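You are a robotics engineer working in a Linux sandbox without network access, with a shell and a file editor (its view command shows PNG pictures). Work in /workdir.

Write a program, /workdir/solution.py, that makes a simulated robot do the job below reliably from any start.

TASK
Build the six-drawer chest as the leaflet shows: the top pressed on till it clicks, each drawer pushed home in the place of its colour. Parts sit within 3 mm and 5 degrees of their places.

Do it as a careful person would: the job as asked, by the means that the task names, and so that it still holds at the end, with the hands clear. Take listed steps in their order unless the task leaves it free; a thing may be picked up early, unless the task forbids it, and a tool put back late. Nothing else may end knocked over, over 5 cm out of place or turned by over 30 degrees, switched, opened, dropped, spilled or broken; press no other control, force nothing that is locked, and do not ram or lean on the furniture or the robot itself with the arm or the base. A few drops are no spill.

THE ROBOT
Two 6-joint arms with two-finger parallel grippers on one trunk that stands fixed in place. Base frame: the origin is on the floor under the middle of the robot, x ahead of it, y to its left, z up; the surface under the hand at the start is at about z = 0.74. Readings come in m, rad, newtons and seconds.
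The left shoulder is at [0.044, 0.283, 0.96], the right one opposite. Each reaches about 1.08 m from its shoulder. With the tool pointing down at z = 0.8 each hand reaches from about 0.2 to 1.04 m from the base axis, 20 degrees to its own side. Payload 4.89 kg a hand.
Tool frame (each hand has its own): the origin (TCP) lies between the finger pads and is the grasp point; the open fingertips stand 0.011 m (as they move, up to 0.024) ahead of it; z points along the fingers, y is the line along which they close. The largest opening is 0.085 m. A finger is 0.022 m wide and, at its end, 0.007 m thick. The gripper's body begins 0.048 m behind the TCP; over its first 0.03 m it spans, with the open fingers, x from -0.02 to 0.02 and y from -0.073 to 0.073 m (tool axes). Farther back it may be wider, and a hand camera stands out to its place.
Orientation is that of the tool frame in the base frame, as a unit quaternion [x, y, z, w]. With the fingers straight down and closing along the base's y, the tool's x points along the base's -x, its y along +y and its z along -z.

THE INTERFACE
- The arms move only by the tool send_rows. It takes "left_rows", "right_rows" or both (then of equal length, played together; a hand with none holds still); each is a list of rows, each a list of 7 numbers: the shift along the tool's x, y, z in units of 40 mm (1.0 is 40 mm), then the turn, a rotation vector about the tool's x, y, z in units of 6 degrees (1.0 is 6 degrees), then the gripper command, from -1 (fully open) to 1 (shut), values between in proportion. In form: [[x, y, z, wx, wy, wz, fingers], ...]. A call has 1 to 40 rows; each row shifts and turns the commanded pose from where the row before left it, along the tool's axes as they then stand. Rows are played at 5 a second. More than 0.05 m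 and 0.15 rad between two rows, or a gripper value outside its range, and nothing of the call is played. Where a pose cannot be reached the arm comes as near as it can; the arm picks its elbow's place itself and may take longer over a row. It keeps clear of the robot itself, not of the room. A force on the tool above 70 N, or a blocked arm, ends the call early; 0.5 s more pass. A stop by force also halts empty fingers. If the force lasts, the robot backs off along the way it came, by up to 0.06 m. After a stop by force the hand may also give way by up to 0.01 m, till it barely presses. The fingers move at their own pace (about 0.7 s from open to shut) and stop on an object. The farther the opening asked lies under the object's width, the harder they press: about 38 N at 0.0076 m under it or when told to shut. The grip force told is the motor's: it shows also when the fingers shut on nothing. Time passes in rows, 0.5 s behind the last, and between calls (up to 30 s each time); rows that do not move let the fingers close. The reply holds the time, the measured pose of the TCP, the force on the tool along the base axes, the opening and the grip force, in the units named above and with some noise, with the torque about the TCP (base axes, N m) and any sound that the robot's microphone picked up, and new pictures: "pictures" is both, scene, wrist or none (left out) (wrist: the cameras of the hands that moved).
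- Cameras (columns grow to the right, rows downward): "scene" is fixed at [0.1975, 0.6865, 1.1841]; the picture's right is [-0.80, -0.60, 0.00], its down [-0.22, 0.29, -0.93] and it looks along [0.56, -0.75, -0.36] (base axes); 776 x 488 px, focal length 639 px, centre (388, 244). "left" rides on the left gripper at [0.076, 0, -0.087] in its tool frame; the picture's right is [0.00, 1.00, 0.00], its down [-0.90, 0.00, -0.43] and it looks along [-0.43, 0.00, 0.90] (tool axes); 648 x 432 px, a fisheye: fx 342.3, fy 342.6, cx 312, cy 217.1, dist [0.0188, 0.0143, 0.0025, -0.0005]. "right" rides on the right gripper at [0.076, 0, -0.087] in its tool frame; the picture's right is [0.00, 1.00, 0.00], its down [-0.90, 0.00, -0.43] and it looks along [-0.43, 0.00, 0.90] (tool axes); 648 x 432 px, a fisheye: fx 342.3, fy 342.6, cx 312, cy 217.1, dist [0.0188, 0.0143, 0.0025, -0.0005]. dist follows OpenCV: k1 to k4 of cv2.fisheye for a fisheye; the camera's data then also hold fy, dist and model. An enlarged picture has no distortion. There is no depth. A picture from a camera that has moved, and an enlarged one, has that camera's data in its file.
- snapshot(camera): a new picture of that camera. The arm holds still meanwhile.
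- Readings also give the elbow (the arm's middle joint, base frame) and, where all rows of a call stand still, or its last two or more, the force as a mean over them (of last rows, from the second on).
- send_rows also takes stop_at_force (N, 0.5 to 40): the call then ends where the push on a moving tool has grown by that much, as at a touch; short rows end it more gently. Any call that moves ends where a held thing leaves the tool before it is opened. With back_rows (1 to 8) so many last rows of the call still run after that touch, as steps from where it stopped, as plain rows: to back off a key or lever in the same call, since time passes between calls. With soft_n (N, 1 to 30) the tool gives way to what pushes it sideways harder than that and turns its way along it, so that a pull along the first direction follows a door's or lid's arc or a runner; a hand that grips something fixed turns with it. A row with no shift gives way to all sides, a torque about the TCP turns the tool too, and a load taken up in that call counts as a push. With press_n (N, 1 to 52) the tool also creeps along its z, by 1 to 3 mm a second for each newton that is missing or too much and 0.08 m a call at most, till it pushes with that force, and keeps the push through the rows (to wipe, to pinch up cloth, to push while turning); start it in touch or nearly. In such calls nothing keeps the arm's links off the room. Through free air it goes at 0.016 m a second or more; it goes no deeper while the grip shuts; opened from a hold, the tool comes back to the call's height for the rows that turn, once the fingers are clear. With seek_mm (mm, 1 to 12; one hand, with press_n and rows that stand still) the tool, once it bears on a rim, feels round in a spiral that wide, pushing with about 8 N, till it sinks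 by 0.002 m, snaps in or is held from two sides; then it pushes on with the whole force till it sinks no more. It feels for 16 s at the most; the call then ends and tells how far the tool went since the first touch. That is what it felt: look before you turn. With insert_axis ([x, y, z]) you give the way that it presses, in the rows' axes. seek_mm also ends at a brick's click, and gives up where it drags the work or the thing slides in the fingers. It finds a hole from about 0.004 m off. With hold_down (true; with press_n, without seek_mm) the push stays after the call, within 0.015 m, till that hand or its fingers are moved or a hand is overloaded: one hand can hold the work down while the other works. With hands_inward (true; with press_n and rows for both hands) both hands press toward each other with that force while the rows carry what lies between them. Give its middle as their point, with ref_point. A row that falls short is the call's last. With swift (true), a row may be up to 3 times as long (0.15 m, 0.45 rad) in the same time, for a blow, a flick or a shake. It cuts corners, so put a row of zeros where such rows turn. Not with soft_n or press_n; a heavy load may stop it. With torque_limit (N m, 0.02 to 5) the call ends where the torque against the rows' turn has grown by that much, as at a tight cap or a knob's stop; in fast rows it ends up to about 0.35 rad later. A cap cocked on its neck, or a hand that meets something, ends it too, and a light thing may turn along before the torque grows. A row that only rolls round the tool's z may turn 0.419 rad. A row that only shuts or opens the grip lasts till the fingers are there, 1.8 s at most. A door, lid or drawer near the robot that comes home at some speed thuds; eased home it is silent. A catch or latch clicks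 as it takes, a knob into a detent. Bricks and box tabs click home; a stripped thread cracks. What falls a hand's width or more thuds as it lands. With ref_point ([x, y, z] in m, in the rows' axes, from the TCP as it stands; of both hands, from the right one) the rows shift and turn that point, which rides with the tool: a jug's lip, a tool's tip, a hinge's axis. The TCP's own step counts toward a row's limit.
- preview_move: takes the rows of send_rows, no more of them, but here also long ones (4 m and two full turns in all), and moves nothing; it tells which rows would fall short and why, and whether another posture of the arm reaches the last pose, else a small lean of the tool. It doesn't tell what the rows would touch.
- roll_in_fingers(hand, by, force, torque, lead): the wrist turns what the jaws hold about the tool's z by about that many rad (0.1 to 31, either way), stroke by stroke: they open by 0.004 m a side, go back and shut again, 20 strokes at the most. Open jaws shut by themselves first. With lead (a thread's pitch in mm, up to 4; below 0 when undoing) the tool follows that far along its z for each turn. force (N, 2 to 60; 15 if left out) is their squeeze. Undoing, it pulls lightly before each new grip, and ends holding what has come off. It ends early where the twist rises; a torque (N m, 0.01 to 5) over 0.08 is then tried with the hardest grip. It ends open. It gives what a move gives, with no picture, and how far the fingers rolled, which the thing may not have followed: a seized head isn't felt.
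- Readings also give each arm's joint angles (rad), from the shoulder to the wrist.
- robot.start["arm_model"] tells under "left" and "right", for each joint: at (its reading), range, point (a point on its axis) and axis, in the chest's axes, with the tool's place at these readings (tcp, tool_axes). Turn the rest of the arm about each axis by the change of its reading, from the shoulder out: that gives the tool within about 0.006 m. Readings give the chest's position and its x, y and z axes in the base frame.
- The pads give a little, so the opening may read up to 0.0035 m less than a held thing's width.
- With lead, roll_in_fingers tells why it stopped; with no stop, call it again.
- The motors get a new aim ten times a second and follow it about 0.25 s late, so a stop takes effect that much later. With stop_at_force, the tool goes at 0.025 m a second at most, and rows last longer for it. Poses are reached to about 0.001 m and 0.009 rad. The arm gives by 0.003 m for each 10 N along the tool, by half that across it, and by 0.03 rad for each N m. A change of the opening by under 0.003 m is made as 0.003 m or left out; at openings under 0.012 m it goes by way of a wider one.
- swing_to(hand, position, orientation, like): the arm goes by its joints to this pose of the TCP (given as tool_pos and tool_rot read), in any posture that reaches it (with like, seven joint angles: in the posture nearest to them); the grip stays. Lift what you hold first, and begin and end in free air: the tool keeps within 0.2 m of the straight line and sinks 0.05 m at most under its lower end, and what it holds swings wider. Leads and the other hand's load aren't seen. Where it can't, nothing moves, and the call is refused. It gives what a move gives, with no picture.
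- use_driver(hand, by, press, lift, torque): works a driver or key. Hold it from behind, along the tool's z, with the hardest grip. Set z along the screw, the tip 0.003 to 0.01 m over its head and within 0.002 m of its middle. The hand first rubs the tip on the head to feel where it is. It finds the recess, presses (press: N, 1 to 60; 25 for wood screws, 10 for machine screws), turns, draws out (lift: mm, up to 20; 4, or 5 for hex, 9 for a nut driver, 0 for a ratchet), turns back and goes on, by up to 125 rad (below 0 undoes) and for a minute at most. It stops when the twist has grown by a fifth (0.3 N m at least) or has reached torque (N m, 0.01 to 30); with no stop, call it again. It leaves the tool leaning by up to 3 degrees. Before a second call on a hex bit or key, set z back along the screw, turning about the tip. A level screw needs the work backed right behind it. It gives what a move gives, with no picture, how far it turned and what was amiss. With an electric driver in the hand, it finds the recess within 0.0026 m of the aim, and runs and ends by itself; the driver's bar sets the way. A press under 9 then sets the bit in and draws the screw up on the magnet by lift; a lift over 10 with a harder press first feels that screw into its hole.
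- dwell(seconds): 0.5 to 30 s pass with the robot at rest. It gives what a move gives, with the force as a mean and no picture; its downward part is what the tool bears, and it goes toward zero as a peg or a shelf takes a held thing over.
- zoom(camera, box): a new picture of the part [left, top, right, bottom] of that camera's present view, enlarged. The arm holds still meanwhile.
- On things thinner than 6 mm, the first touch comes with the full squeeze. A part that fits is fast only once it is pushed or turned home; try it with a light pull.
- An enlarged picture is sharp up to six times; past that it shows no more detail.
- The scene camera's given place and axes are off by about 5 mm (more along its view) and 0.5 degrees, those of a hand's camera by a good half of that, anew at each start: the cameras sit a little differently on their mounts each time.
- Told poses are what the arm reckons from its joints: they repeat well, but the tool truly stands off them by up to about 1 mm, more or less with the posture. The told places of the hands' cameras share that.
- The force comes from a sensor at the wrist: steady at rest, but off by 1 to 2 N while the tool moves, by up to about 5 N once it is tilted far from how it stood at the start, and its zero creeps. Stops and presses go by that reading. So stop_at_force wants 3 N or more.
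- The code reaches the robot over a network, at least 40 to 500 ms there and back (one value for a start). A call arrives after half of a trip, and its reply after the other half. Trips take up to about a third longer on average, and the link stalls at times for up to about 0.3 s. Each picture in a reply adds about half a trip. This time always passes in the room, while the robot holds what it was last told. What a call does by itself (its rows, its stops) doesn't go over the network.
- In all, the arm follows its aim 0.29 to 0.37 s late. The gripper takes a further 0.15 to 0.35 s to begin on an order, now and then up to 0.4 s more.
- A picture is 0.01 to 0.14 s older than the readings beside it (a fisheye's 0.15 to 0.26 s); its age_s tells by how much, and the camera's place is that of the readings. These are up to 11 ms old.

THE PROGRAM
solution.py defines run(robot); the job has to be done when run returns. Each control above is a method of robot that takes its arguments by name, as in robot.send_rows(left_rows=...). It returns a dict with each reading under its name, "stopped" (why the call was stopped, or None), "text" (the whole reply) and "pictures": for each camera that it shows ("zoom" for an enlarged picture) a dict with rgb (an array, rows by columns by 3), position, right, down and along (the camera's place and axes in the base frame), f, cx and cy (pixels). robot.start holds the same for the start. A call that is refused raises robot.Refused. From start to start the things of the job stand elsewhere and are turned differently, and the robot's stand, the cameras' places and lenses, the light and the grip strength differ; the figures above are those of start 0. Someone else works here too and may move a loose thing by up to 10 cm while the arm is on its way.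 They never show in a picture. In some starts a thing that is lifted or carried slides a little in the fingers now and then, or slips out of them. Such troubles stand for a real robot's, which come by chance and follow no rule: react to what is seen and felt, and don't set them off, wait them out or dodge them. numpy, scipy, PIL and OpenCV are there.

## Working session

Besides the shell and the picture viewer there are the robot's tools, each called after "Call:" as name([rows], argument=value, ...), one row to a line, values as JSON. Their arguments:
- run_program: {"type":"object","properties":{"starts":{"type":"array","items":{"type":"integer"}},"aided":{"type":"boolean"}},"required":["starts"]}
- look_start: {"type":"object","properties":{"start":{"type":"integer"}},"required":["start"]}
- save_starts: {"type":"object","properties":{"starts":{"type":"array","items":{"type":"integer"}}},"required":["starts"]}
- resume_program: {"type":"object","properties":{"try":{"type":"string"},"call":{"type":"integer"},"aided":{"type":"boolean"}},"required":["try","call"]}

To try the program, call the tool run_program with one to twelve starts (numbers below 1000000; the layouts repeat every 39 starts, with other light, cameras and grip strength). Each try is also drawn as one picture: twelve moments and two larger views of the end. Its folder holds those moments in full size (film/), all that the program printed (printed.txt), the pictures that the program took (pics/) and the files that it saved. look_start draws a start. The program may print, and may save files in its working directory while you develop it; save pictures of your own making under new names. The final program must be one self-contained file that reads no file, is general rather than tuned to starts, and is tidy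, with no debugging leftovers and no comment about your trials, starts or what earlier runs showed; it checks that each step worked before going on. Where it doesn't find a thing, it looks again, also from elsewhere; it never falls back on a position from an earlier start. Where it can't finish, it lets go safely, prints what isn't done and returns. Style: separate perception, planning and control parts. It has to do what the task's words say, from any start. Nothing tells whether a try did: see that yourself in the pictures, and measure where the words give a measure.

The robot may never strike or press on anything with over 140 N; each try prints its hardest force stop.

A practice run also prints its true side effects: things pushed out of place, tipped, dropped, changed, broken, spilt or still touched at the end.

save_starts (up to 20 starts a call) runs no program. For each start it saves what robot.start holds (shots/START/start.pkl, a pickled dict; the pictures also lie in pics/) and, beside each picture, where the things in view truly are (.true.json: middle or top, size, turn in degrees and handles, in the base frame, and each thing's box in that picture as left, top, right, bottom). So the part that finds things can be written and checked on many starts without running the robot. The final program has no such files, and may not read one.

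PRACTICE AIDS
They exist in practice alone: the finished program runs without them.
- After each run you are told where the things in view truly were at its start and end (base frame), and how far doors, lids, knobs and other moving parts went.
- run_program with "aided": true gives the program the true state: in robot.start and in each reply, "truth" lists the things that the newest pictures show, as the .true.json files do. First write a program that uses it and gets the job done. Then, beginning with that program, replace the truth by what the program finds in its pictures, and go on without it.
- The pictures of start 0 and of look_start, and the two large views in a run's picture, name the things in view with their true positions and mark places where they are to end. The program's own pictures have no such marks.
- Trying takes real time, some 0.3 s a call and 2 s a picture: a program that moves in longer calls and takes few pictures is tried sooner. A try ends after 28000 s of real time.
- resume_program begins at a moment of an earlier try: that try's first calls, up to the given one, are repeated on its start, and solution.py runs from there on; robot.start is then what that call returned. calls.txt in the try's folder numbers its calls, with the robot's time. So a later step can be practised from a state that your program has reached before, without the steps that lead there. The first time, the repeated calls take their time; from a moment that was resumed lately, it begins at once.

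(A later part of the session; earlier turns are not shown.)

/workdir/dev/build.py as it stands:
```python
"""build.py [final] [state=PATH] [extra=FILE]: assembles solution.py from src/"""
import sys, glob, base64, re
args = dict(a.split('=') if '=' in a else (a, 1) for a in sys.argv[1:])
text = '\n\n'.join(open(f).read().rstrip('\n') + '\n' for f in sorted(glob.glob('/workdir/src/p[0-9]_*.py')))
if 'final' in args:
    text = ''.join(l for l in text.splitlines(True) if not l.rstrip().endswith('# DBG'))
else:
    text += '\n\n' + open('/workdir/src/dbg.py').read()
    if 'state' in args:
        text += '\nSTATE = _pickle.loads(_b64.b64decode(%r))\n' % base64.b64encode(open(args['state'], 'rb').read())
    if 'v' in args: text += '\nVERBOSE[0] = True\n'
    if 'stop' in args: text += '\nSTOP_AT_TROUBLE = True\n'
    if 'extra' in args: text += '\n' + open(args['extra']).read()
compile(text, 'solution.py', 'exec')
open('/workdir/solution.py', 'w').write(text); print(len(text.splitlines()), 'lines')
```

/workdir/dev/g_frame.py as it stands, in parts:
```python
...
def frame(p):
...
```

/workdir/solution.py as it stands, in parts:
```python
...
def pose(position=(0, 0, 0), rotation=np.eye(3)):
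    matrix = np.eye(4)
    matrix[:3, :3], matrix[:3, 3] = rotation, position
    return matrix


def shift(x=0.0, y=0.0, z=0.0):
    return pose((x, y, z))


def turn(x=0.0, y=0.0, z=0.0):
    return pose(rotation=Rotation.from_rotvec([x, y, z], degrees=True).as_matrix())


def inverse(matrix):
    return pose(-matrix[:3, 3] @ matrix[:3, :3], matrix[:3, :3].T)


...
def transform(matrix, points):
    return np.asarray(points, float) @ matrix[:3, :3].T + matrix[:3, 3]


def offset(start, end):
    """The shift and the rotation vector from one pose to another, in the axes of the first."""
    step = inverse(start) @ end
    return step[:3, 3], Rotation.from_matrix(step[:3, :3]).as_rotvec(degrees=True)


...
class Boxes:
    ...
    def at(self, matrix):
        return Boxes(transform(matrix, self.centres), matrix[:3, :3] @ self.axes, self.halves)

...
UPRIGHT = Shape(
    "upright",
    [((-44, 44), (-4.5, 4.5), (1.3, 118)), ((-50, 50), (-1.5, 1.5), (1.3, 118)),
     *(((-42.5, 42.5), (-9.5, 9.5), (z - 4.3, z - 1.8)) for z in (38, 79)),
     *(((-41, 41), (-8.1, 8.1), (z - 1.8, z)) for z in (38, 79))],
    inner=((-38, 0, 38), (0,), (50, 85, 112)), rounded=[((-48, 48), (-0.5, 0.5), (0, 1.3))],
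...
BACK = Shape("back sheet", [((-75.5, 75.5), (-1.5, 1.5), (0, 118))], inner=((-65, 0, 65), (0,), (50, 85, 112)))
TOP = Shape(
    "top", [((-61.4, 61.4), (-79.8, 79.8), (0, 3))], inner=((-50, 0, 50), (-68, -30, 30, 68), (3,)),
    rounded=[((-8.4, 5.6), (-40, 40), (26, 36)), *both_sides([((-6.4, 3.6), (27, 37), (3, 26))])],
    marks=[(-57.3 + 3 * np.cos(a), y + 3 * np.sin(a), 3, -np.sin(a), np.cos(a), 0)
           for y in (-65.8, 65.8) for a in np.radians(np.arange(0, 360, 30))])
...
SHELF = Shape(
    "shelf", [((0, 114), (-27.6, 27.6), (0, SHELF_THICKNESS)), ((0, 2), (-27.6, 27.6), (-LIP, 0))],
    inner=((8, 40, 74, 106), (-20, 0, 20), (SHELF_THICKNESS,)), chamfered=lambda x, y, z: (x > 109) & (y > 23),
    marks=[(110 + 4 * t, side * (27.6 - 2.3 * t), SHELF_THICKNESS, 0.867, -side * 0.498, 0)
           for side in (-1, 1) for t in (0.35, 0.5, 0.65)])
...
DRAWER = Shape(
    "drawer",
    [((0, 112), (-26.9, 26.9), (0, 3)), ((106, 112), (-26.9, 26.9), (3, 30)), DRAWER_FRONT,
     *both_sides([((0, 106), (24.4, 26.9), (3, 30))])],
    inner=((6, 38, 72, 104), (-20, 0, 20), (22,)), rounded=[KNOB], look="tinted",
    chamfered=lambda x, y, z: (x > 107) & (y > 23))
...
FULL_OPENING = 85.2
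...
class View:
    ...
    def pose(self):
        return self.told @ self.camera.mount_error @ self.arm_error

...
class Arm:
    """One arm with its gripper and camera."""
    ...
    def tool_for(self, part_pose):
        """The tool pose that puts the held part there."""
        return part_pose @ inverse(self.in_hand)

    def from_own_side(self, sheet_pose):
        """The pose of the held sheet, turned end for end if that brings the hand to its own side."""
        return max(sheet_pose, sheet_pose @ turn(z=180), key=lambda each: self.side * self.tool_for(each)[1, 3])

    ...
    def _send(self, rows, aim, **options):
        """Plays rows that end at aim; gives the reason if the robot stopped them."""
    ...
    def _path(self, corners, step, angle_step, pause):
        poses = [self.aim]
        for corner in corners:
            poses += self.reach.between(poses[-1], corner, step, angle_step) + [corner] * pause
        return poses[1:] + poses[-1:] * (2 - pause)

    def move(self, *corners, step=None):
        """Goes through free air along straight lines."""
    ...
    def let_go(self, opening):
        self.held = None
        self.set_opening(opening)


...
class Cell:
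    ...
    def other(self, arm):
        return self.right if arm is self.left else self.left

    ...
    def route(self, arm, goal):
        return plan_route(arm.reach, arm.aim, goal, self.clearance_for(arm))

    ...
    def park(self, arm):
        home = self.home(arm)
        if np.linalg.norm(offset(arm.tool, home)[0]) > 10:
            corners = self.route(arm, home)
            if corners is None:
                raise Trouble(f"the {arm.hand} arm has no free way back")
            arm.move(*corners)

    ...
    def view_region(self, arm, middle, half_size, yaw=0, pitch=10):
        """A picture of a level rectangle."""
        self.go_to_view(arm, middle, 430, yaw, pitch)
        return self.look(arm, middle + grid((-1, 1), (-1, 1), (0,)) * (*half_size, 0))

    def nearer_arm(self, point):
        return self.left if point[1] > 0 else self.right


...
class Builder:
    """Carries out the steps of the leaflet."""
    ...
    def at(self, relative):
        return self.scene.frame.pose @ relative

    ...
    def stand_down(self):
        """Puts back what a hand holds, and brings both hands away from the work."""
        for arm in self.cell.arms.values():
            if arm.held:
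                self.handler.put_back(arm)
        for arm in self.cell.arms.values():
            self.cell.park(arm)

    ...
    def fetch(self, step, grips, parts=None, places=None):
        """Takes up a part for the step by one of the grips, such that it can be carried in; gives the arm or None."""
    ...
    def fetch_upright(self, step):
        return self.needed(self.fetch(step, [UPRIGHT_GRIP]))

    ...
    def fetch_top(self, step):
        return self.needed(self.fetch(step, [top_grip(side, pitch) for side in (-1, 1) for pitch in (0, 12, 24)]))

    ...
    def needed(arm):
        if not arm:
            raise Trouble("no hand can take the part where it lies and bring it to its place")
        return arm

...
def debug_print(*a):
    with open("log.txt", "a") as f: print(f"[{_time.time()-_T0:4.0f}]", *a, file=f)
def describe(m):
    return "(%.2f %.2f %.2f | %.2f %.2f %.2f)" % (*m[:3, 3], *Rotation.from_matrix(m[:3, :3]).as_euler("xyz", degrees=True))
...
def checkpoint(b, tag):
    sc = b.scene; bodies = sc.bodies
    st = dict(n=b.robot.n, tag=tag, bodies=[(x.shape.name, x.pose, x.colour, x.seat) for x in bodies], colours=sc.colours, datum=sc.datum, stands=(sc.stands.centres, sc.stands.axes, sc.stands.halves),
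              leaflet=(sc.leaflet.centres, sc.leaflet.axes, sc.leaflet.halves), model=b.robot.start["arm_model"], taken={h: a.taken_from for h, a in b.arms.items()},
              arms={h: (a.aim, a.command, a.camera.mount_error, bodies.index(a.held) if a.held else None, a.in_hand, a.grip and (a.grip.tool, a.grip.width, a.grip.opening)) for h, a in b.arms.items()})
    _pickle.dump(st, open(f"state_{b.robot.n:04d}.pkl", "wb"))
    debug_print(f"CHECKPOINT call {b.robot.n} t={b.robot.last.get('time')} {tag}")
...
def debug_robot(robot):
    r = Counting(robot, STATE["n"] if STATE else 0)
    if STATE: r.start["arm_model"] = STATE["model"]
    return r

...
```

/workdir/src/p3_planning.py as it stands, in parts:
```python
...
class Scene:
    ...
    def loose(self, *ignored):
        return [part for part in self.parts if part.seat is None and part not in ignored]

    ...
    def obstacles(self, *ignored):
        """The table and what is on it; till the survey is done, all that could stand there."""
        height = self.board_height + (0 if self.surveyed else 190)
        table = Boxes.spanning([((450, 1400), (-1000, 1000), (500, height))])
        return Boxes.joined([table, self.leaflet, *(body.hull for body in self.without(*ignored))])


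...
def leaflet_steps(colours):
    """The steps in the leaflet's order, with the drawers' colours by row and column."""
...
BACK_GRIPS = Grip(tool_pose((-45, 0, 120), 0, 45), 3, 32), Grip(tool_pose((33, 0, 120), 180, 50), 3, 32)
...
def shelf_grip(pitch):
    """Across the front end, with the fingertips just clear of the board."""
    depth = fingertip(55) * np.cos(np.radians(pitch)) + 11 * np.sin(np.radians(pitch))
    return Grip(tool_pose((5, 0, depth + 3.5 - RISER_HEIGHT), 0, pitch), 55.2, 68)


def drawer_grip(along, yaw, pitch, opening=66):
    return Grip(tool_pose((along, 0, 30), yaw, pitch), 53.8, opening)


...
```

View /tmp/m.png

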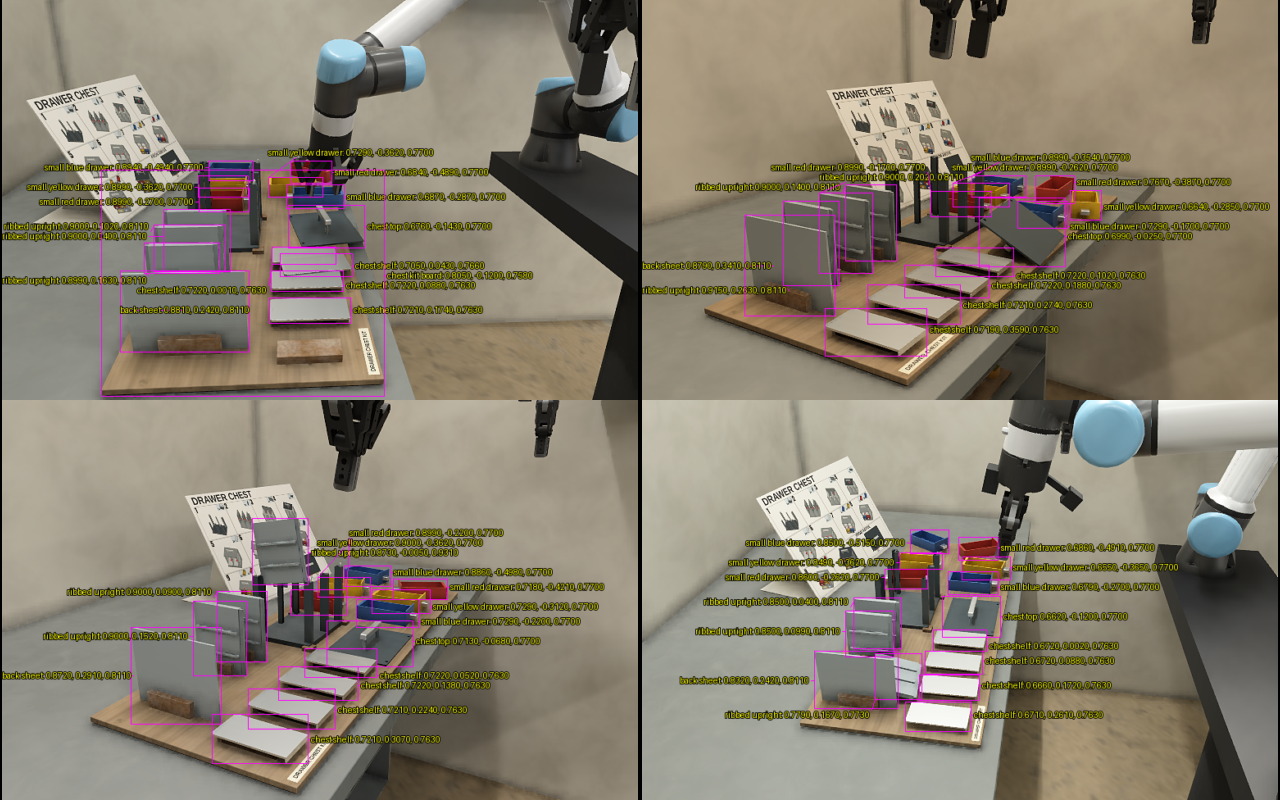

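```bash
cd /workdir; cp -r src /workdir/dev/src_v15; python3 dev/build.py final; cp solution.py dev/solution_v15.py
cat > dev/x_drop.py <<'E'
def drop_on_way(cell, arm, goal, rng):
    corners = cell.route(arm, goal); poses = arm._path(corners, 30, 6, 1); k = int(rng.integers(2, len(poses) - 1))
    tools = [arm.aim, *poses][:k + 4][:41]
    steps = np.array([np.concatenate(offset(*p)) for p in zip(tools, tools[1:])]) / (40, 40, 40, 6, 6, 6)
    opened = float(np.clip(1 - 2 * (arm.grip.width + 14) / FULL_OPENING, -1, 1))
    part, arm.held = arm.held, None
    arm._send([[*s, 1.0 if i < k - 2 else opened] for i, s in enumerate(steps.tolist())], tools[-1]); arm.command = opened
    cell.scene.parts.remove(part)
    debug_print("DROPPED", part.name, k, len(poses), describe(inverse(cell.scene.frame.pose) @ tools[min(k + 1, len(tools) - 1)] @ arm.in_hand))
    arm.move(shift(z=40) @ arm.aim)
def run(robot):
    rng = np.random.default_rng(int(robot.start["pictures"]["scene"]["rgb"].sum()))
    robot = debug_robot(robot); b = Builder(robot); cell, sc, h = b.cell, b.scene, b.handler
    b.survey.run(); checkpoint(cell, "surveyed")
    steps = leaflet_steps(sc.colours)
    for i in (13, 4, 5, 2, 3, 14, 1):
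        step = steps[i]
        try:
            if step.shape is BACK:
                arm = b.fetch(step, BACK_GRIPS[:1], places=[]); goal = arm.from_own_side(shift(sc.frame.pose[0, 3] - 150, 0, sc.board_height + 150) @ turn(z=90))
            elif step.shape is UPRIGHT:
                arm = b.fetch_upright(step); goal = b.at(step.seat) @ shift(z=138)
            elif step.shape is TOP:
                arm = b.fetch_top(step); goal = b.at(step.seat) @ shift(z=24)
            elif step.shape is SHELF:
                arm = b.needed(b.fetch(step, [shelf_grip(35)], places=[])); goal = b.at(step.seat) @ shift(-134, 0, 50)
            else:
                arm = b.needed(b.fetch(step, [drawer_grip(18, 0, 25, 68)], [p for p in sc.loose() if p.shape is DRAWER], places=[])); goal = b.at(step.seat) @ shift(-138, 0, 20)
            drop_on_way(cell, arm, arm.tool_for(goal), rng)
        except Trouble as t:
            debug_print("TROUBLE", t)
            if isinstance(t, Lost): sc.parts.remove(t.part)
            for arm in cell.arms.values():
                if arm.held: p = arm.held; arm.let_go(70); sc.parts.remove(p)
    b.stand_down(); checkpoint(cell, "dropped"); sc.surveyed = False
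    for yaw, x in ((0, -80), (35, -40), (-35, -120), (0, -180)):
        for y in (-380, -220, -40, 180, 340):
            middle = transform(sc.frame.pose, (x, y, 20)); arm = cell.nearer_arm(middle); cell.park(cell.other(arm))
            cell.view_region(arm, middle, (170, 170), yaw)
    b.stand_down()
E
sed -i 's/(0 if self.surveyed else 190)/(0 if self.surveyed else 255)/' src/p3_planning.py; python3 dev/build.py extra=dev/x_drop.py; python3 -c "
import cv2; print(cv2.__version__, hasattr(cv2,'createLineSegmentDetector'))"
```

```text
2006 lines
4.12.0 TrueTraceback (most recent call last):
  File "/workdir/dev/build.py", line 14, in <module>
    compile(text, 'solution.py', 'exec')
    ~~~~~~~^^^^^^^^^^^^^^^^^^^^^^^^^^^^^
  File "solution.py", line 1855
    
    ^
IndentationError: unindent does not match any outer indentation level
```

Call:
run_program(starts=[0,5,6,7,8,12,13,14,15,16])

```text
start 0: the program ran to its end; ended at 268 s after 153 calls; force stops 0; side effects: dc top was dropped, not set down; dc upright2 was dropped, not set down; dc back was dropped, not set down; picture: runs/017_start0/film.png
truly, at the start (base frame, m): ribbed upright middle [0.85, 0.09, 0.811], turned -90.0 degrees; ribbed upright middle [0.85, 0.152, 0.811], turned -90.0 degrees; ribbed upright middle [0.85, 0.214, 0.811], turned -90.0 degrees; back sheet middle [0.83, 0.291, 0.811], turned 0.0 degrees; chest shelf middle [0.672, 0.052, 0.763], turned -90.0 degrees; chest shelf middle [0.672, 0.138, 0.763], turned -90.0 degrees; chest shelf middle [0.672, 0.224, 0.763], turned -90.0 degrees; chest shelf middle [0.672, 0.31, 0.763], turned -90.0 degrees; small yellow drawer middle [0.849, -0.312, 0.77], turned -90.0 degrees; small blue drawer middle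 [0.679, -0.22, 0.77], turned -90.0 degrees; small blue drawer middle [0.644, -0.493, 0.77], turned -84.0 degrees; small red drawer middle [0.849, -0.22, 0.77], turned -90.0 degrees; small red drawer middle [0.679, -0.404, 0.77], turned -90.0 degrees; small yellow drawer middle [0.679, -0.312, 0.77], turned -90.0 degrees; chest top middle [0.661, -0.07, 0.77], turned -90.0 degrees; chest frame middle [0.816, -0.07, 0.821], turned -90.0 degrees
truly, at the end (base frame, m): ribbed upright middle [0.85, 0.089, 0.811], turned -90.0 degrees; ribbed upright middle [0.85, 0.154, 0.811], turned -90.0 degrees; ribbed upright middle [0.818, 0.132, 0.809], turned -90.0 degrees; back sheet middle [0.709, 0.015, 0.803], turned -89.0 degrees; chest shelf middle [0.671, 0.048, 0.765], turned -90.0 degrees; chest shelf middle [0.671, 0.137, 0.763], turned -90.0 degrees; chest shelf middle [0.672, 0.224, 0.763], turned -90.0 degrees; chest shelf middle [0.666, 0.13, 0.766], turned -90.0 degrees; small yellow drawer middle [0.849, -0.312, 0.77], turned -90.0 degrees; small blue drawer middle [0.679, -0.22, 0.77], turned -90.0 degrees; small blue drawer middle [0.644, -0.493, 0.77], turned -84.0 degrees; small red drawer middle [0.849, -0.22, 0.77], turned -90.0 degrees; small red drawer middle [0.669, -0.266, 0.804], turned -78.0 degrees; small yellow drawer middle [0.679, -0.312, 0.77], turned -90.0 degrees; chest top middle [0.66, -0.069, 0.77], turned -91.0 degrees

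start 5: the program ran to its end; ended at 301 s after 164 calls; force stops 0; side effects: dc upright1 was dropped, not set down; dc upright2 was dropped, not set down; dc back was dropped, not set down; dc top was dropped, not set down; picture: runs/017_start5/film.png
truly, at the start (base frame, m): ribbed upright middle [0.9, 0.14, 0.811], turned -90.0 degrees; ribbed upright middle [0.9, 0.202, 0.811], turned -90.0 degrees; ribbed upright middle [0.9, 0.264, 0.811], turned -90.0 degrees; back sheet middle [0.88, 0.341, 0.811], turned 0.0 degrees; chest shelf middle [0.722, 0.102, 0.763], turned -90.0 degrees; chest shelf middle [0.722, 0.188, 0.763], turned -90.0 degrees; chest shelf middle [0.722, 0.274, 0.763], turned -90.0 degrees; chest shelf middle [0.722, 0.36, 0.763], turned -90.0 degrees; small yellow drawer middle [0.899, -0.262, 0.77], turned -90.0 degrees; small blue drawer middle [0.729, -0.17, 0.77], turned -90.0 degrees; small blue drawer middle [0.947, -0.408, 0.77], turned -8.0 degrees; small red drawer middle [0.875, -0.174, 0.77], turned 86.0 degrees; small red drawer middle [0.719, -0.407, 0.77], turned -23.0 degrees; small yellow drawer middle [0.693, -0.27, 0.77], turned 85.0 degrees; chest top middle [0.711, -0.02, 0.77], turned -90.0 degrees; chest kit board middle [0.805, -0.02, 0.758], turned -90.0 degrees
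truly, at the end (base frame, m): ribbed upright middle [0.9, 0.14, 0.811], turned -90.0 degrees; ribbed upright middle [1.046, 0.096, 0.749], turned 133.0 degrees; ribbed upright middle [1.022, 0.257, 0.752], turned 173.0 degrees; back sheet middle [0.882, 0.342, 0.811], turned 0.0 degrees; chest shelf middle [0.716, 0.124, 0.763], turned -87.0 degrees; chest shelf middle [0.722, 0.188, 0.763], turned -90.0 degrees; chest shelf middle [0.722, 0.273, 0.763], turned -91.0 degrees; chest shelf middle [0.722, 0.331, 0.761], turned -94.0 degrees; small yellow drawer middle [0.724, 0.091, 0.777], turned 100.0 degrees; small blue drawer middle [0.68, -0.076, 0.79], turned -89.0 degrees; small blue drawer middle [0.947, -0.408, 0.77], turned -8.0 degrees; small red drawer middle [0.875, -0.174, 0.77], turned 86.0 degrees; small red drawer middle [0.719, -0.407, 0.77], turned -23.0 degrees; small yellow drawer middle [0.693, -0.27, 0.77], turned 85.0 degrees; chest top middle [0.737, -0.022, 0.775], turned -95.0 degrees

start 6: the program ran to its end; ended at 298 s after 164 calls; force stops 0; side effects: dc back was dropped, not set down; dc drawer2 was dropped, not set down; dc drawer0 was dropped, not set down; dc upright2 was dropped, not set down; picture: runs/017_start6/film.png
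truly, at the start (base frame, m): ribbed upright middle [0.85, 0.14, 0.811], turned -90.0 degrees; ribbed upright middle [0.85, 0.202, 0.811], turned -90.0 degrees; ribbed upright middle [0.85, 0.264, 0.811], turned -90.0 degrees; back sheet middle [0.83, 0.341, 0.811], turned 0.0 degrees; chest shelf middle [0.672, 0.102, 0.763], turned -90.0 degrees; chest shelf middle [0.672, 0.188, 0.763], turned -90.0 degrees; chest shelf middle [0.672, 0.274, 0.763], turned -90.0 degrees; chest shelf middle [0.672, 0.36, 0.763], turned -90.0 degrees; small yellow drawer middle [0.828, -0.256, 0.77], turned -88.0 degrees; small blue drawer middle [0.679, -0.17, 0.77], turned -90.0 degrees; small blue drawer middle [0.8, -0.43, 0.77], turned 46.0 degrees; small red drawer middle [0.849, -0.17, 0.77], turned -90.0 degrees; small red drawer middle [0.645, -0.386, 0.77], turned -28.0 degrees; small yellow drawer middle [0.679, -0.262, 0.77], turned -90.0 degrees; chest top middle [0.661, -0.02, 0.77], turned -90.0 degrees
truly, at the end (base frame, m): ribbed upright middle [0.85, 0.14, 0.811], turned -90.0 degrees; ribbed upright middle [0.824, -0.027, 0.91], turned -92.0 degrees; ribbed upright middle [0.977, 0.352, 0.752], turned 70.0 degrees; back sheet middle [0.718, 0.237, 0.772], turned -131.0 degrees; chest shelf middle [0.672, 0.102, 0.763], turned -90.0 degrees; chest shelf middle [0.672, 0.189, 0.763], turned -90.0 degrees; chest shelf middle [0.672, 0.274, 0.763], turned -91.0 degrees; chest shelf middle [0.674, 0.239, 0.768], turned -91.0 degrees; small yellow drawer middle [0.682, -0.118, 0.8], turned -90.0 degrees; small blue drawer middle [0.662, -0.176, 0.77], turned -90.0 degrees; small blue drawer middle [0.769, -0.176, 0.771], turned 171.0 degrees; small red drawer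 middle [0.869, -0.177, 0.77], turned -88.0 degrees; small red drawer middle [0.645, -0.386, 0.77], turned -28.0 degrees; small yellow drawer middle [0.679, -0.262, 0.77], turned -90.0 degrees; chest top middle [0.662, -0.02, 0.77], turned -90.0 degrees

start 7: the program ran to its end; ended at 317 s after 164 calls; force stops 0; side effects: dc drawer2 was dropped, not set down; dc back was dropped, not set down; dc upright2 was dropped, not set down; dc upright1 was dropped, not set down; picture: runs/017_start7/film.png
truly, at the start (base frame, m): ribbed upright middle [0.9, 0.09, 0.811], turned -90.0 degrees; ribbed upright middle [0.9, 0.152, 0.811], turned -90.0 degrees; ribbed upright middle [0.9, 0.214, 0.811], turned -90.0 degrees; back sheet middle [0.88, 0.291, 0.811], turned 0.0 degrees; chest shelf middle [0.722, 0.052, 0.763], turned -90.0 degrees; chest shelf middle [0.722, 0.138, 0.763], turned -90.0 degrees; chest shelf middle [0.722, 0.224, 0.763], turned -90.0 degrees; chest shelf middle [0.722, 0.31, 0.763], turned -90.0 degrees; small yellow drawer middle [0.899, -0.312, 0.77], turned -90.0 degrees; small blue drawer middle [0.729, -0.22, 0.77], turned -90.0 degrees; small blue drawer middle [0.9, -0.448, 0.77], turned -111.0 degrees; small red drawer middle [0.899, -0.22, 0.77], turned -90.0 degrees; small red drawer middle [0.671, -0.451, 0.77], turned 43.0 degrees; small yellow drawer middle [0.68, -0.327, 0.77], turned 89.0 degrees; chest top middle [0.711, -0.07, 0.77], turned -90.0 degrees
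truly, at the end (base frame, m): ribbed upright middle [0.9, 0.092, 0.811], turned -90.0 degrees; ribbed upright middle [0.879, 0.063, 0.808], turned 90.0 degrees; ribbed upright middle [1.059, 0.172, 0.749], turned -135.0 degrees; back sheet middle [0.743, 0.246, 0.77], turned -35.0 degrees; chest shelf middle [0.722, 0.052, 0.763], turned -90.0 degrees; chest shelf middle [0.722, 0.138, 0.763], turned -90.0 degrees; chest shelf middle [0.722, 0.223, 0.763], turned -89.0 degrees; chest shelf middle [0.722, 0.173, 0.769], turned -75.0 degrees; small yellow drawer middle [0.892, -0.313, 0.77], turned -90.0 degrees; small blue drawer middle [0.729, -0.22, 0.77], turned -90.0 degrees; small blue drawer middle [0.881, -0.418, 0.77], turned -142.0 degrees; small red drawer middle [0.899, -0.22, 0.77], turned -90.0 degrees; small red drawer middle [0.671, -0.451, 0.77], turned 43.0 degrees; small yellow drawer middle [0.68, -0.327, 0.77], turned 89.0 degrees; chest top middle [0.866, -0.07, 0.901], turned -90.0 degrees

start 8: the program ran to its end; ended at 317 s after 164 calls; force stops 0; side effects: dc upright1 was dropped, not set down; dc drawer0 was dropped, not set down; dc back was dropped, not set down; dc upright2 was dropped, not set down; picture: runs/017_start8/film.png
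truly, at the start (base frame, m): ribbed upright middle [0.9, 0.14, 0.811], turned -90.0 degrees; ribbed upright middle [0.9, 0.202, 0.811], turned -90.0 degrees; ribbed upright middle [0.9, 0.264, 0.811], turned -90.0 degrees; back sheet middle [0.88, 0.341, 0.811], turned 0.0 degrees; chest shelf middle [0.722, 0.102, 0.763], turned -90.0 degrees; chest shelf middle [0.722, 0.188, 0.763], turned -90.0 degrees; chest shelf middle [0.722, 0.274, 0.763], turned -90.0 degrees; chest shelf middle [0.722, 0.36, 0.763], turned -90.0 degrees; small yellow drawer middle [0.899, -0.262, 0.77], turned -90.0 degrees; small blue drawer middle [0.729, -0.17, 0.77], turned -90.0 degrees; small blue drawer middle [0.882, -0.414, 0.77], turned -93.0 degrees; small red drawer middle [0.899, -0.17, 0.77], turned -90.0 degrees; small red drawer middle [0.69, -0.433, 0.77], turned 93.0 degrees; small yellow drawer middle [0.707, -0.312, 0.77], turned 103.0 degrees; chest top middle [0.711, -0.02, 0.77], turned -90.0 degrees
truly, at the end (base frame, m): ribbed upright middle [0.9, 0.14, 0.811], turned -90.0 degrees; ribbed upright middle [1.087, -0.012, 0.749], turned -163.0 degrees; ribbed upright middle [1.043, 0.158, 0.751], turned 138.0 degrees; back sheet middle [0.751, 0.218, 0.768], turned -15.0 degrees; chest shelf middle [0.722, 0.102, 0.763], turned -90.0 degrees; chest shelf middle [0.722, 0.188, 0.763], turned -90.0 degrees; chest shelf middle [0.722, 0.275, 0.763], turned -90.0 degrees; chest shelf middle [0.72, 0.316, 0.763], turned -89.0 degrees; small yellow drawer middle [0.81, -0.225, 0.788], turned -53.0 degrees; small blue drawer middle [0.721, -0.148, 0.77], turned -100.0 degrees; small blue drawer middle [0.882, -0.414, 0.77], turned -93.0 degrees; small red drawer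 middle [0.9, -0.171, 0.77], turned -90.0 degrees; small red drawer middle [0.69, -0.433, 0.77], turned 93.0 degrees; small yellow drawer middle [0.707, -0.312, 0.77], turned 103.0 degrees; chest top middle [0.809, -0.019, 0.908], turned -90.0 degrees

start 12: the program ran to its end; ended at 340 s after 164 calls; force stops 0; side effects: dc back was dropped, not set down; dc upright1 was dropped, not set down; dc drawer0 was dropped, not set down; picture: runs/017_start12/film.png
truly, at the start (base frame, m): ribbed upright middle [0.9, 0.04, 0.811], turned -90.0 degrees; ribbed upright middle [0.9, 0.102, 0.811], turned -90.0 degrees; ribbed upright middle [0.9, 0.164, 0.811], turned -90.0 degrees; back sheet middle [0.88, 0.241, 0.811], turned 0.0 degrees; chest shelf middle [0.722, 0.002, 0.763], turned -90.0 degrees; chest shelf middle [0.722, 0.088, 0.763], turned -90.0 degrees; chest shelf middle [0.722, 0.174, 0.763], turned -90.0 degrees; chest shelf middle [0.722, 0.26, 0.763], turned -90.0 degrees; small yellow drawer middle [0.897, -0.393, 0.77], turned -93.0 degrees; small blue drawer middle [0.73, -0.27, 0.77], turned -90.0 degrees; small blue drawer middle [0.926, -0.513, 0.77], turned 156.0 degrees; small red drawer middle [0.9, -0.27, 0.77], turned -90.0 degrees; small red drawer middle [0.747, -0.493, 0.77], turned -72.0 degrees; small yellow drawer middle [0.73, -0.362, 0.77], turned -90.0 degrees; chest top middle [0.711, -0.12, 0.77], turned -90.0 degrees; chest kit board middle [0.805, -0.12, 0.758], turned -90.0 degrees
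truly, at the end (base frame, m): ribbed upright middle [0.9, 0.04, 0.811], turned -90.0 degrees; ribbed upright middle [0.819, -0.077, 0.821], turned -30.0 degrees; ribbed upright middle [0.866, -0.115, 0.887], turned -86.0 degrees; back sheet middle [0.869, 0.169, 0.773], turned 0.0 degrees; chest shelf middle [0.722, 0.002, 0.763], turned -90.0 degrees; chest shelf middle [0.722, 0.088, 0.763], turned -90.0 degrees; chest shelf middle [0.722, 0.174, 0.763], turned -90.0 degrees; chest shelf middle [0.721, -0.062, 0.754], turned -81.0 degrees; small yellow drawer middle [0.753, -0.214, 0.786], turned -100.0 degrees; small blue drawer middle [0.729, -0.272, 0.77], turned -88.0 degrees; small blue drawer middle [0.926, -0.513, 0.77], turned 156.0 degrees; small red drawer middle [0.9, -0.27, 0.77], turned -90.0 degrees; small red drawer middle [0.726, -0.283, 0.801], turned -175.0 degrees; small yellow drawer middle [0.73, -0.362, 0.77], turned -90.0 degrees; chest top middle [0.877, -0.118, 0.795], turned -90.0 degrees

start 13: the program ran to its end; ended at 316 s after 165 calls; force stops 0; side effects: dc upright1 was dropped, not set down; dc upright2 was dropped, not set down; dc drawer4 was dropped, not set down; dc back was dropped, not set down; dc top was dropped, not set down; picture: runs/017_start13/film.png
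truly, at the start (base frame, m): ribbed upright middle [0.85, 0.14, 0.811], turned -90.0 degrees; ribbed upright middle [0.85, 0.202, 0.811], turned -90.0 degrees; ribbed upright middle [0.85, 0.264, 0.811], turned -90.0 degrees; back sheet middle [0.83, 0.341, 0.811], turned 0.0 degrees; chest shelf middle [0.672, 0.102, 0.763], turned -90.0 degrees; chest shelf middle [0.672, 0.188, 0.763], turned -90.0 degrees; chest shelf middle [0.672, 0.274, 0.763], turned -90.0 degrees; chest shelf middle [0.672, 0.36, 0.763], turned -90.0 degrees; small yellow drawer middle [0.849, -0.262, 0.77], turned -90.0 degrees; small blue drawer middle [0.679, -0.17, 0.77], turned -90.0 degrees; small blue drawer middle [0.876, -0.406, 0.77], turned 6.0 degrees; small red drawer middle [0.849, -0.17, 0.77], turned -90.0 degrees; small red drawer middle [0.733, -0.372, 0.77], turned -134.0 degrees; small yellow drawer middle [0.679, -0.262, 0.77], turned -90.0 degrees; chest top middle [0.661, -0.02, 0.77], turned -90.0 degrees; chest frame middle [0.816, -0.02, 0.821], turned -90.0 degrees
truly, at the end (base frame, m): ribbed upright middle [0.85, 0.14, 0.811], turned -90.0 degrees; ribbed upright middle [0.967, 0.305, 0.756], turned 32.0 degrees; ribbed upright middle [0.993, 0.196, 0.749], turned -154.0 degrees; back sheet middle [0.67, 0.161, 0.772], turned -30.0 degrees; chest shelf middle [0.672, 0.102, 0.763], turned -90.0 degrees; chest shelf middle [0.671, 0.189, 0.763], turned -89.0 degrees; chest shelf middle [0.667, 0.297, 0.762], turned -102.0 degrees; chest shelf middle [0.677, 0.09, 0.768], turned -88.0 degrees; small yellow drawer middle [0.849, -0.262, 0.77], turned -90.0 degrees; small blue drawer middle [0.679, -0.17, 0.77], turned -90.0 degrees; small blue drawer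 middle [0.882, -0.391, 0.77], turned 6.0 degrees; small red drawer middle [0.849, -0.17, 0.77], turned -90.0 degrees; small red drawer middle [0.639, -0.022, 0.794], turned -59.0 degrees; small yellow drawer middle [0.679, -0.262, 0.77], turned -90.0 degrees; chest top middle [0.685, -0.019, 0.774], turned -90.0 degrees

start 14: the program ran to its end; ended at 337 s after 162 calls; force stops 0; side effects: dc back was dropped, not set down; dc upright1 was dropped, not set down; dc drawer0 was dropped, not set down; dc drawer2 was dropped, not set down; dc upright2 was dropped, not set down; picture: runs/017_start14/film.png
truly, at the start (base frame, m): ribbed upright middle [0.85, 0.09, 0.811], turned -90.0 degrees; ribbed upright middle [0.85, 0.152, 0.811], turned -90.0 degrees; ribbed upright middle [0.85, 0.214, 0.811], turned -90.0 degrees; back sheet middle [0.83, 0.291, 0.811], turned 0.0 degrees; chest shelf middle [0.672, 0.052, 0.763], turned -90.0 degrees; chest shelf middle [0.672, 0.138, 0.763], turned -90.0 degrees; chest shelf middle [0.672, 0.224, 0.763], turned -90.0 degrees; chest shelf middle [0.672, 0.31, 0.763], turned -90.0 degrees; small yellow drawer middle [0.849, -0.312, 0.77], turned -90.0 degrees; small blue drawer middle [0.679, -0.22, 0.77], turned -90.0 degrees; small blue drawer middle [0.876, -0.446, 0.77], turned 12.0 degrees; small red drawer middle [0.849, -0.22, 0.77], turned -90.0 degrees; small red drawer middle [0.673, -0.437, 0.77], turned 92.0 degrees; small yellow drawer middle [0.648, -0.357, 0.77], turned 90.0 degrees; chest top middle [0.661, -0.07, 0.77], turned -90.0 degrees; chest kit board middle [0.755, -0.07, 0.758], turned -90.0 degrees
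truly, at the end (base frame, m): ribbed upright middle [0.85, 0.09, 0.811], turned -90.0 degrees; ribbed upright middle [0.817, -0.054, 0.821], turned -89.0 degrees; ribbed upright middle [0.998, -0.02, 0.749], turned -132.0 degrees; back sheet middle [0.703, 0.067, 0.768], turned -112.0 degrees; chest shelf middle [0.671, 0.05, 0.763], turned -91.0 degrees; chest shelf middle [0.671, 0.139, 0.763], turned -91.0 degrees; chest shelf middle [0.672, 0.224, 0.763], turned -90.0 degrees; chest shelf middle [0.671, 0.311, 0.763], turned -92.0 degrees; small yellow drawer middle [0.726, -0.18, 0.807], turned -95.0 degrees; small blue drawer middle [0.679, -0.228, 0.77], turned -96.0 degrees; small blue drawer middle [0.716, -0.172, 0.775], turned -101.0 degrees; small red drawer middle [0.85, -0.22, 0.77], turned -90.0 degrees; small red drawer middle [0.673, -0.437, 0.77], turned 92.0 degrees; small yellow drawer middle [0.648, -0.357, 0.77], turned 90.0 degrees; chest top middle [0.663, -0.062, 0.789], turned -89.0 degrees

start 15: the program ran to its end; ended at 323 s after 160 calls; force stops 0; side effects: dc upright1 was dropped, not set down; dc back was dropped, not set down; dc drawer2 was dropped, not set down; dc top was dropped, not set down; picture: runs/017_start15/film.png
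truly, at the start (base frame, m): ribbed upright middle [0.9, 0.14, 0.811], turned -90.0 degrees; ribbed upright middle [0.9, 0.202, 0.811], turned -90.0 degrees; ribbed upright middle [0.9, 0.264, 0.811], turned -90.0 degrees; back sheet middle [0.88, 0.341, 0.811], turned 0.0 degrees; chest shelf middle [0.722, 0.102, 0.763], turned -90.0 degrees; chest shelf middle [0.722, 0.188, 0.763], turned -90.0 degrees; chest shelf middle [0.722, 0.274, 0.763], turned -90.0 degrees; chest shelf middle [0.722, 0.36, 0.763], turned -90.0 degrees; small yellow drawer middle [0.898, -0.263, 0.77], turned 84.0 degrees; small blue drawer middle [0.729, -0.17, 0.77], turned -90.0 degrees; small blue drawer middle [0.899, -0.354, 0.77], turned -90.0 degrees; small red drawer middle [0.899, -0.17, 0.77], turned -90.0 degrees; small red drawer middle [0.837, -0.444, 0.77], turned 74.0 degrees; small yellow drawer middle [0.729, -0.262, 0.77], turned -90.0 degrees; chest top middle [0.679, -0.037, 0.77], turned 84.0 degrees; chest kit board middle [0.805, -0.02, 0.758], turned -90.0 degrees
truly, at the end (base frame, m): ribbed upright middle [0.9, 0.14, 0.811], turned -90.0 degrees; ribbed upright middle [1.05, 0.14, 0.749], turned 163.0 degrees; ribbed upright middle [0.899, 0.264, 0.811], turned -90.0 degrees; back sheet middle [0.741, 0.021, 0.76], turned -96.0 degrees; chest shelf middle [0.723, 0.054, 0.756], turned 90.0 degrees; chest shelf middle [0.722, 0.188, 0.763], turned -90.0 degrees; chest shelf middle [0.722, 0.274, 0.763], turned -90.0 degrees; chest shelf middle [0.722, 0.341, 0.763], turned -87.0 degrees; small yellow drawer middle [0.898, -0.263, 0.77], turned 84.0 degrees; small blue drawer middle [0.728, -0.174, 0.77], turned -93.0 degrees; small blue drawer middle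 [0.784, -0.113, 0.787], turned -90.0 degrees; small red drawer middle [0.905, -0.171, 0.77], turned -91.0 degrees; small red drawer middle [0.837, -0.444, 0.77], turned 74.0 degrees; small yellow drawer middle [0.729, -0.262, 0.77], turned -90.0 degrees; chest top middle [0.877, -0.029, 0.796], turned -90.0 degrees

start 16: the program ran to its end; ended at 291 s after 160 calls; force stops 0; side effects: dc back on the floor; dc upright2 was dropped, not set down; dc drawer4 was dropped, not set down; dc back was dropped, not set down; picture: runs/017_start16/film.png
truly, at the start (base frame, m): ribbed upright middle [0.85, -0.01, 0.811], turned -90.0 degrees; ribbed upright middle [0.85, 0.052, 0.811], turned -90.0 degrees; ribbed upright middle [0.85, 0.114, 0.811], turned -90.0 degrees; back sheet middle [0.83, 0.191, 0.811], turned 0.0 degrees; chest shelf middle [0.672, -0.048, 0.763], turned -90.0 degrees; chest shelf middle [0.672, 0.038, 0.763], turned -90.0 degrees; chest shelf middle [0.672, 0.124, 0.763], turned -90.0 degrees; chest shelf middle [0.672, 0.21, 0.763], turned -90.0 degrees; small yellow drawer middle [0.849, -0.412, 0.77], turned -90.0 degrees; small blue drawer middle [0.7, -0.31, 0.77], turned -83.0 degrees; small blue drawer middle [0.827, -0.539, 0.77], turned 141.0 degrees; small red drawer middle [0.849, -0.32, 0.77], turned -90.0 degrees; small red drawer middle [0.693, -0.565, 0.77], turned 180.0 degrees; small yellow drawer middle [0.679, -0.412, 0.77], turned -90.0 degrees; chest top middle [0.661, -0.17, 0.77], turned -90.0 degrees; chest frame middle [0.816, -0.17, 0.821], turned -90.0 degrees
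truly, at the end (base frame, m): ribbed upright middle [0.85, -0.012, 0.811], turned -90.0 degrees; ribbed upright middle [0.875, 0.074, 0.776], turned -22.0 degrees; ribbed upright middle [0.996, 0.005, 0.749], turned -170.0 degrees; back sheet middle [0.293, -0.053, 0.001], turned -97.0 degrees; chest shelf middle [0.67, -0.053, 0.763], turned -91.0 degrees; chest shelf middle [0.674, 0.036, 0.763], turned -92.0 degrees; chest shelf middle [0.665, 0.124, 0.763], turned -88.0 degrees; chest shelf middle [0.651, 0.127, 0.766], turned -88.0 degrees; small yellow drawer middle [0.849, -0.412, 0.77], turned -90.0 degrees; small blue drawer middle [0.7, -0.31, 0.77], turned -83.0 degrees; small blue drawer middle [0.827, -0.539, 0.77], turned 141.0 degrees; small red drawer middle [0.849, -0.32, 0.77], turned -90.0 degrees; small red drawer middle [0.691, -0.162, 0.796], turned -90.0 degrees; small yellow drawer middle [0.662, -0.244, 0.773], turned -90.0 degrees; chest top middle [0.661, -0.17, 0.77], turned -90.0 degrees
```

```bash
cd /workdir; ls; wc -l src/*.py; cat dev/build.py
```

```text
dev
pics
runs
shots
solution.py
src
start0
   66 src/dbg.py
  146 src/p0_geometry.py
  185 src/p1_shapes.py
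  445 src/p2_perception.py
  321 src/p3_planning.py
  137 src/p4_control.py
  202 src/p5_job.py
  155 src/p6_handle.py
  294 src/p7_build.py
 1951 total
"""build.py [final] [state=PATH] [extra=FILE]: assembles solution.py from src/"""
import sys, glob, base64, re
args = dict(a.split('=') if '=' in a else (a, 1) for a in sys.argv[1:])
text = '\n\n'.join(open(f).read().rstrip('\n') + '\n' for f in sorted(glob.glob('/workdir/src/p[0-9]_*.py')))
if 'final' in args:
    text = ''.join(l for l in text.splitlines(True) if not l.rstrip().endswith('# DBG'))
else:
    text += '\n\n' + open('/workdir/src/dbg.py').read()
    if 'state' in args:
        text += '\nSTATE = _pickle.loads(_b64.b64decode(%r))\n' % base64.b64encode(open(args['state'], 'rb').read())
    if 'v' in args: text += '\nVERBOSE[0] = True\n'
    if 'stop' in args: text += '\nSTOP_AT_TROUBLE = True\n'
    if 'extra' in args: text += '\n' + open(args['extra']).read()
compile(text, 'solution.py', 'exec')
open('/workdir/solution.py', 'w').write(text); print(len(text.splitlines()), 'lines')
```

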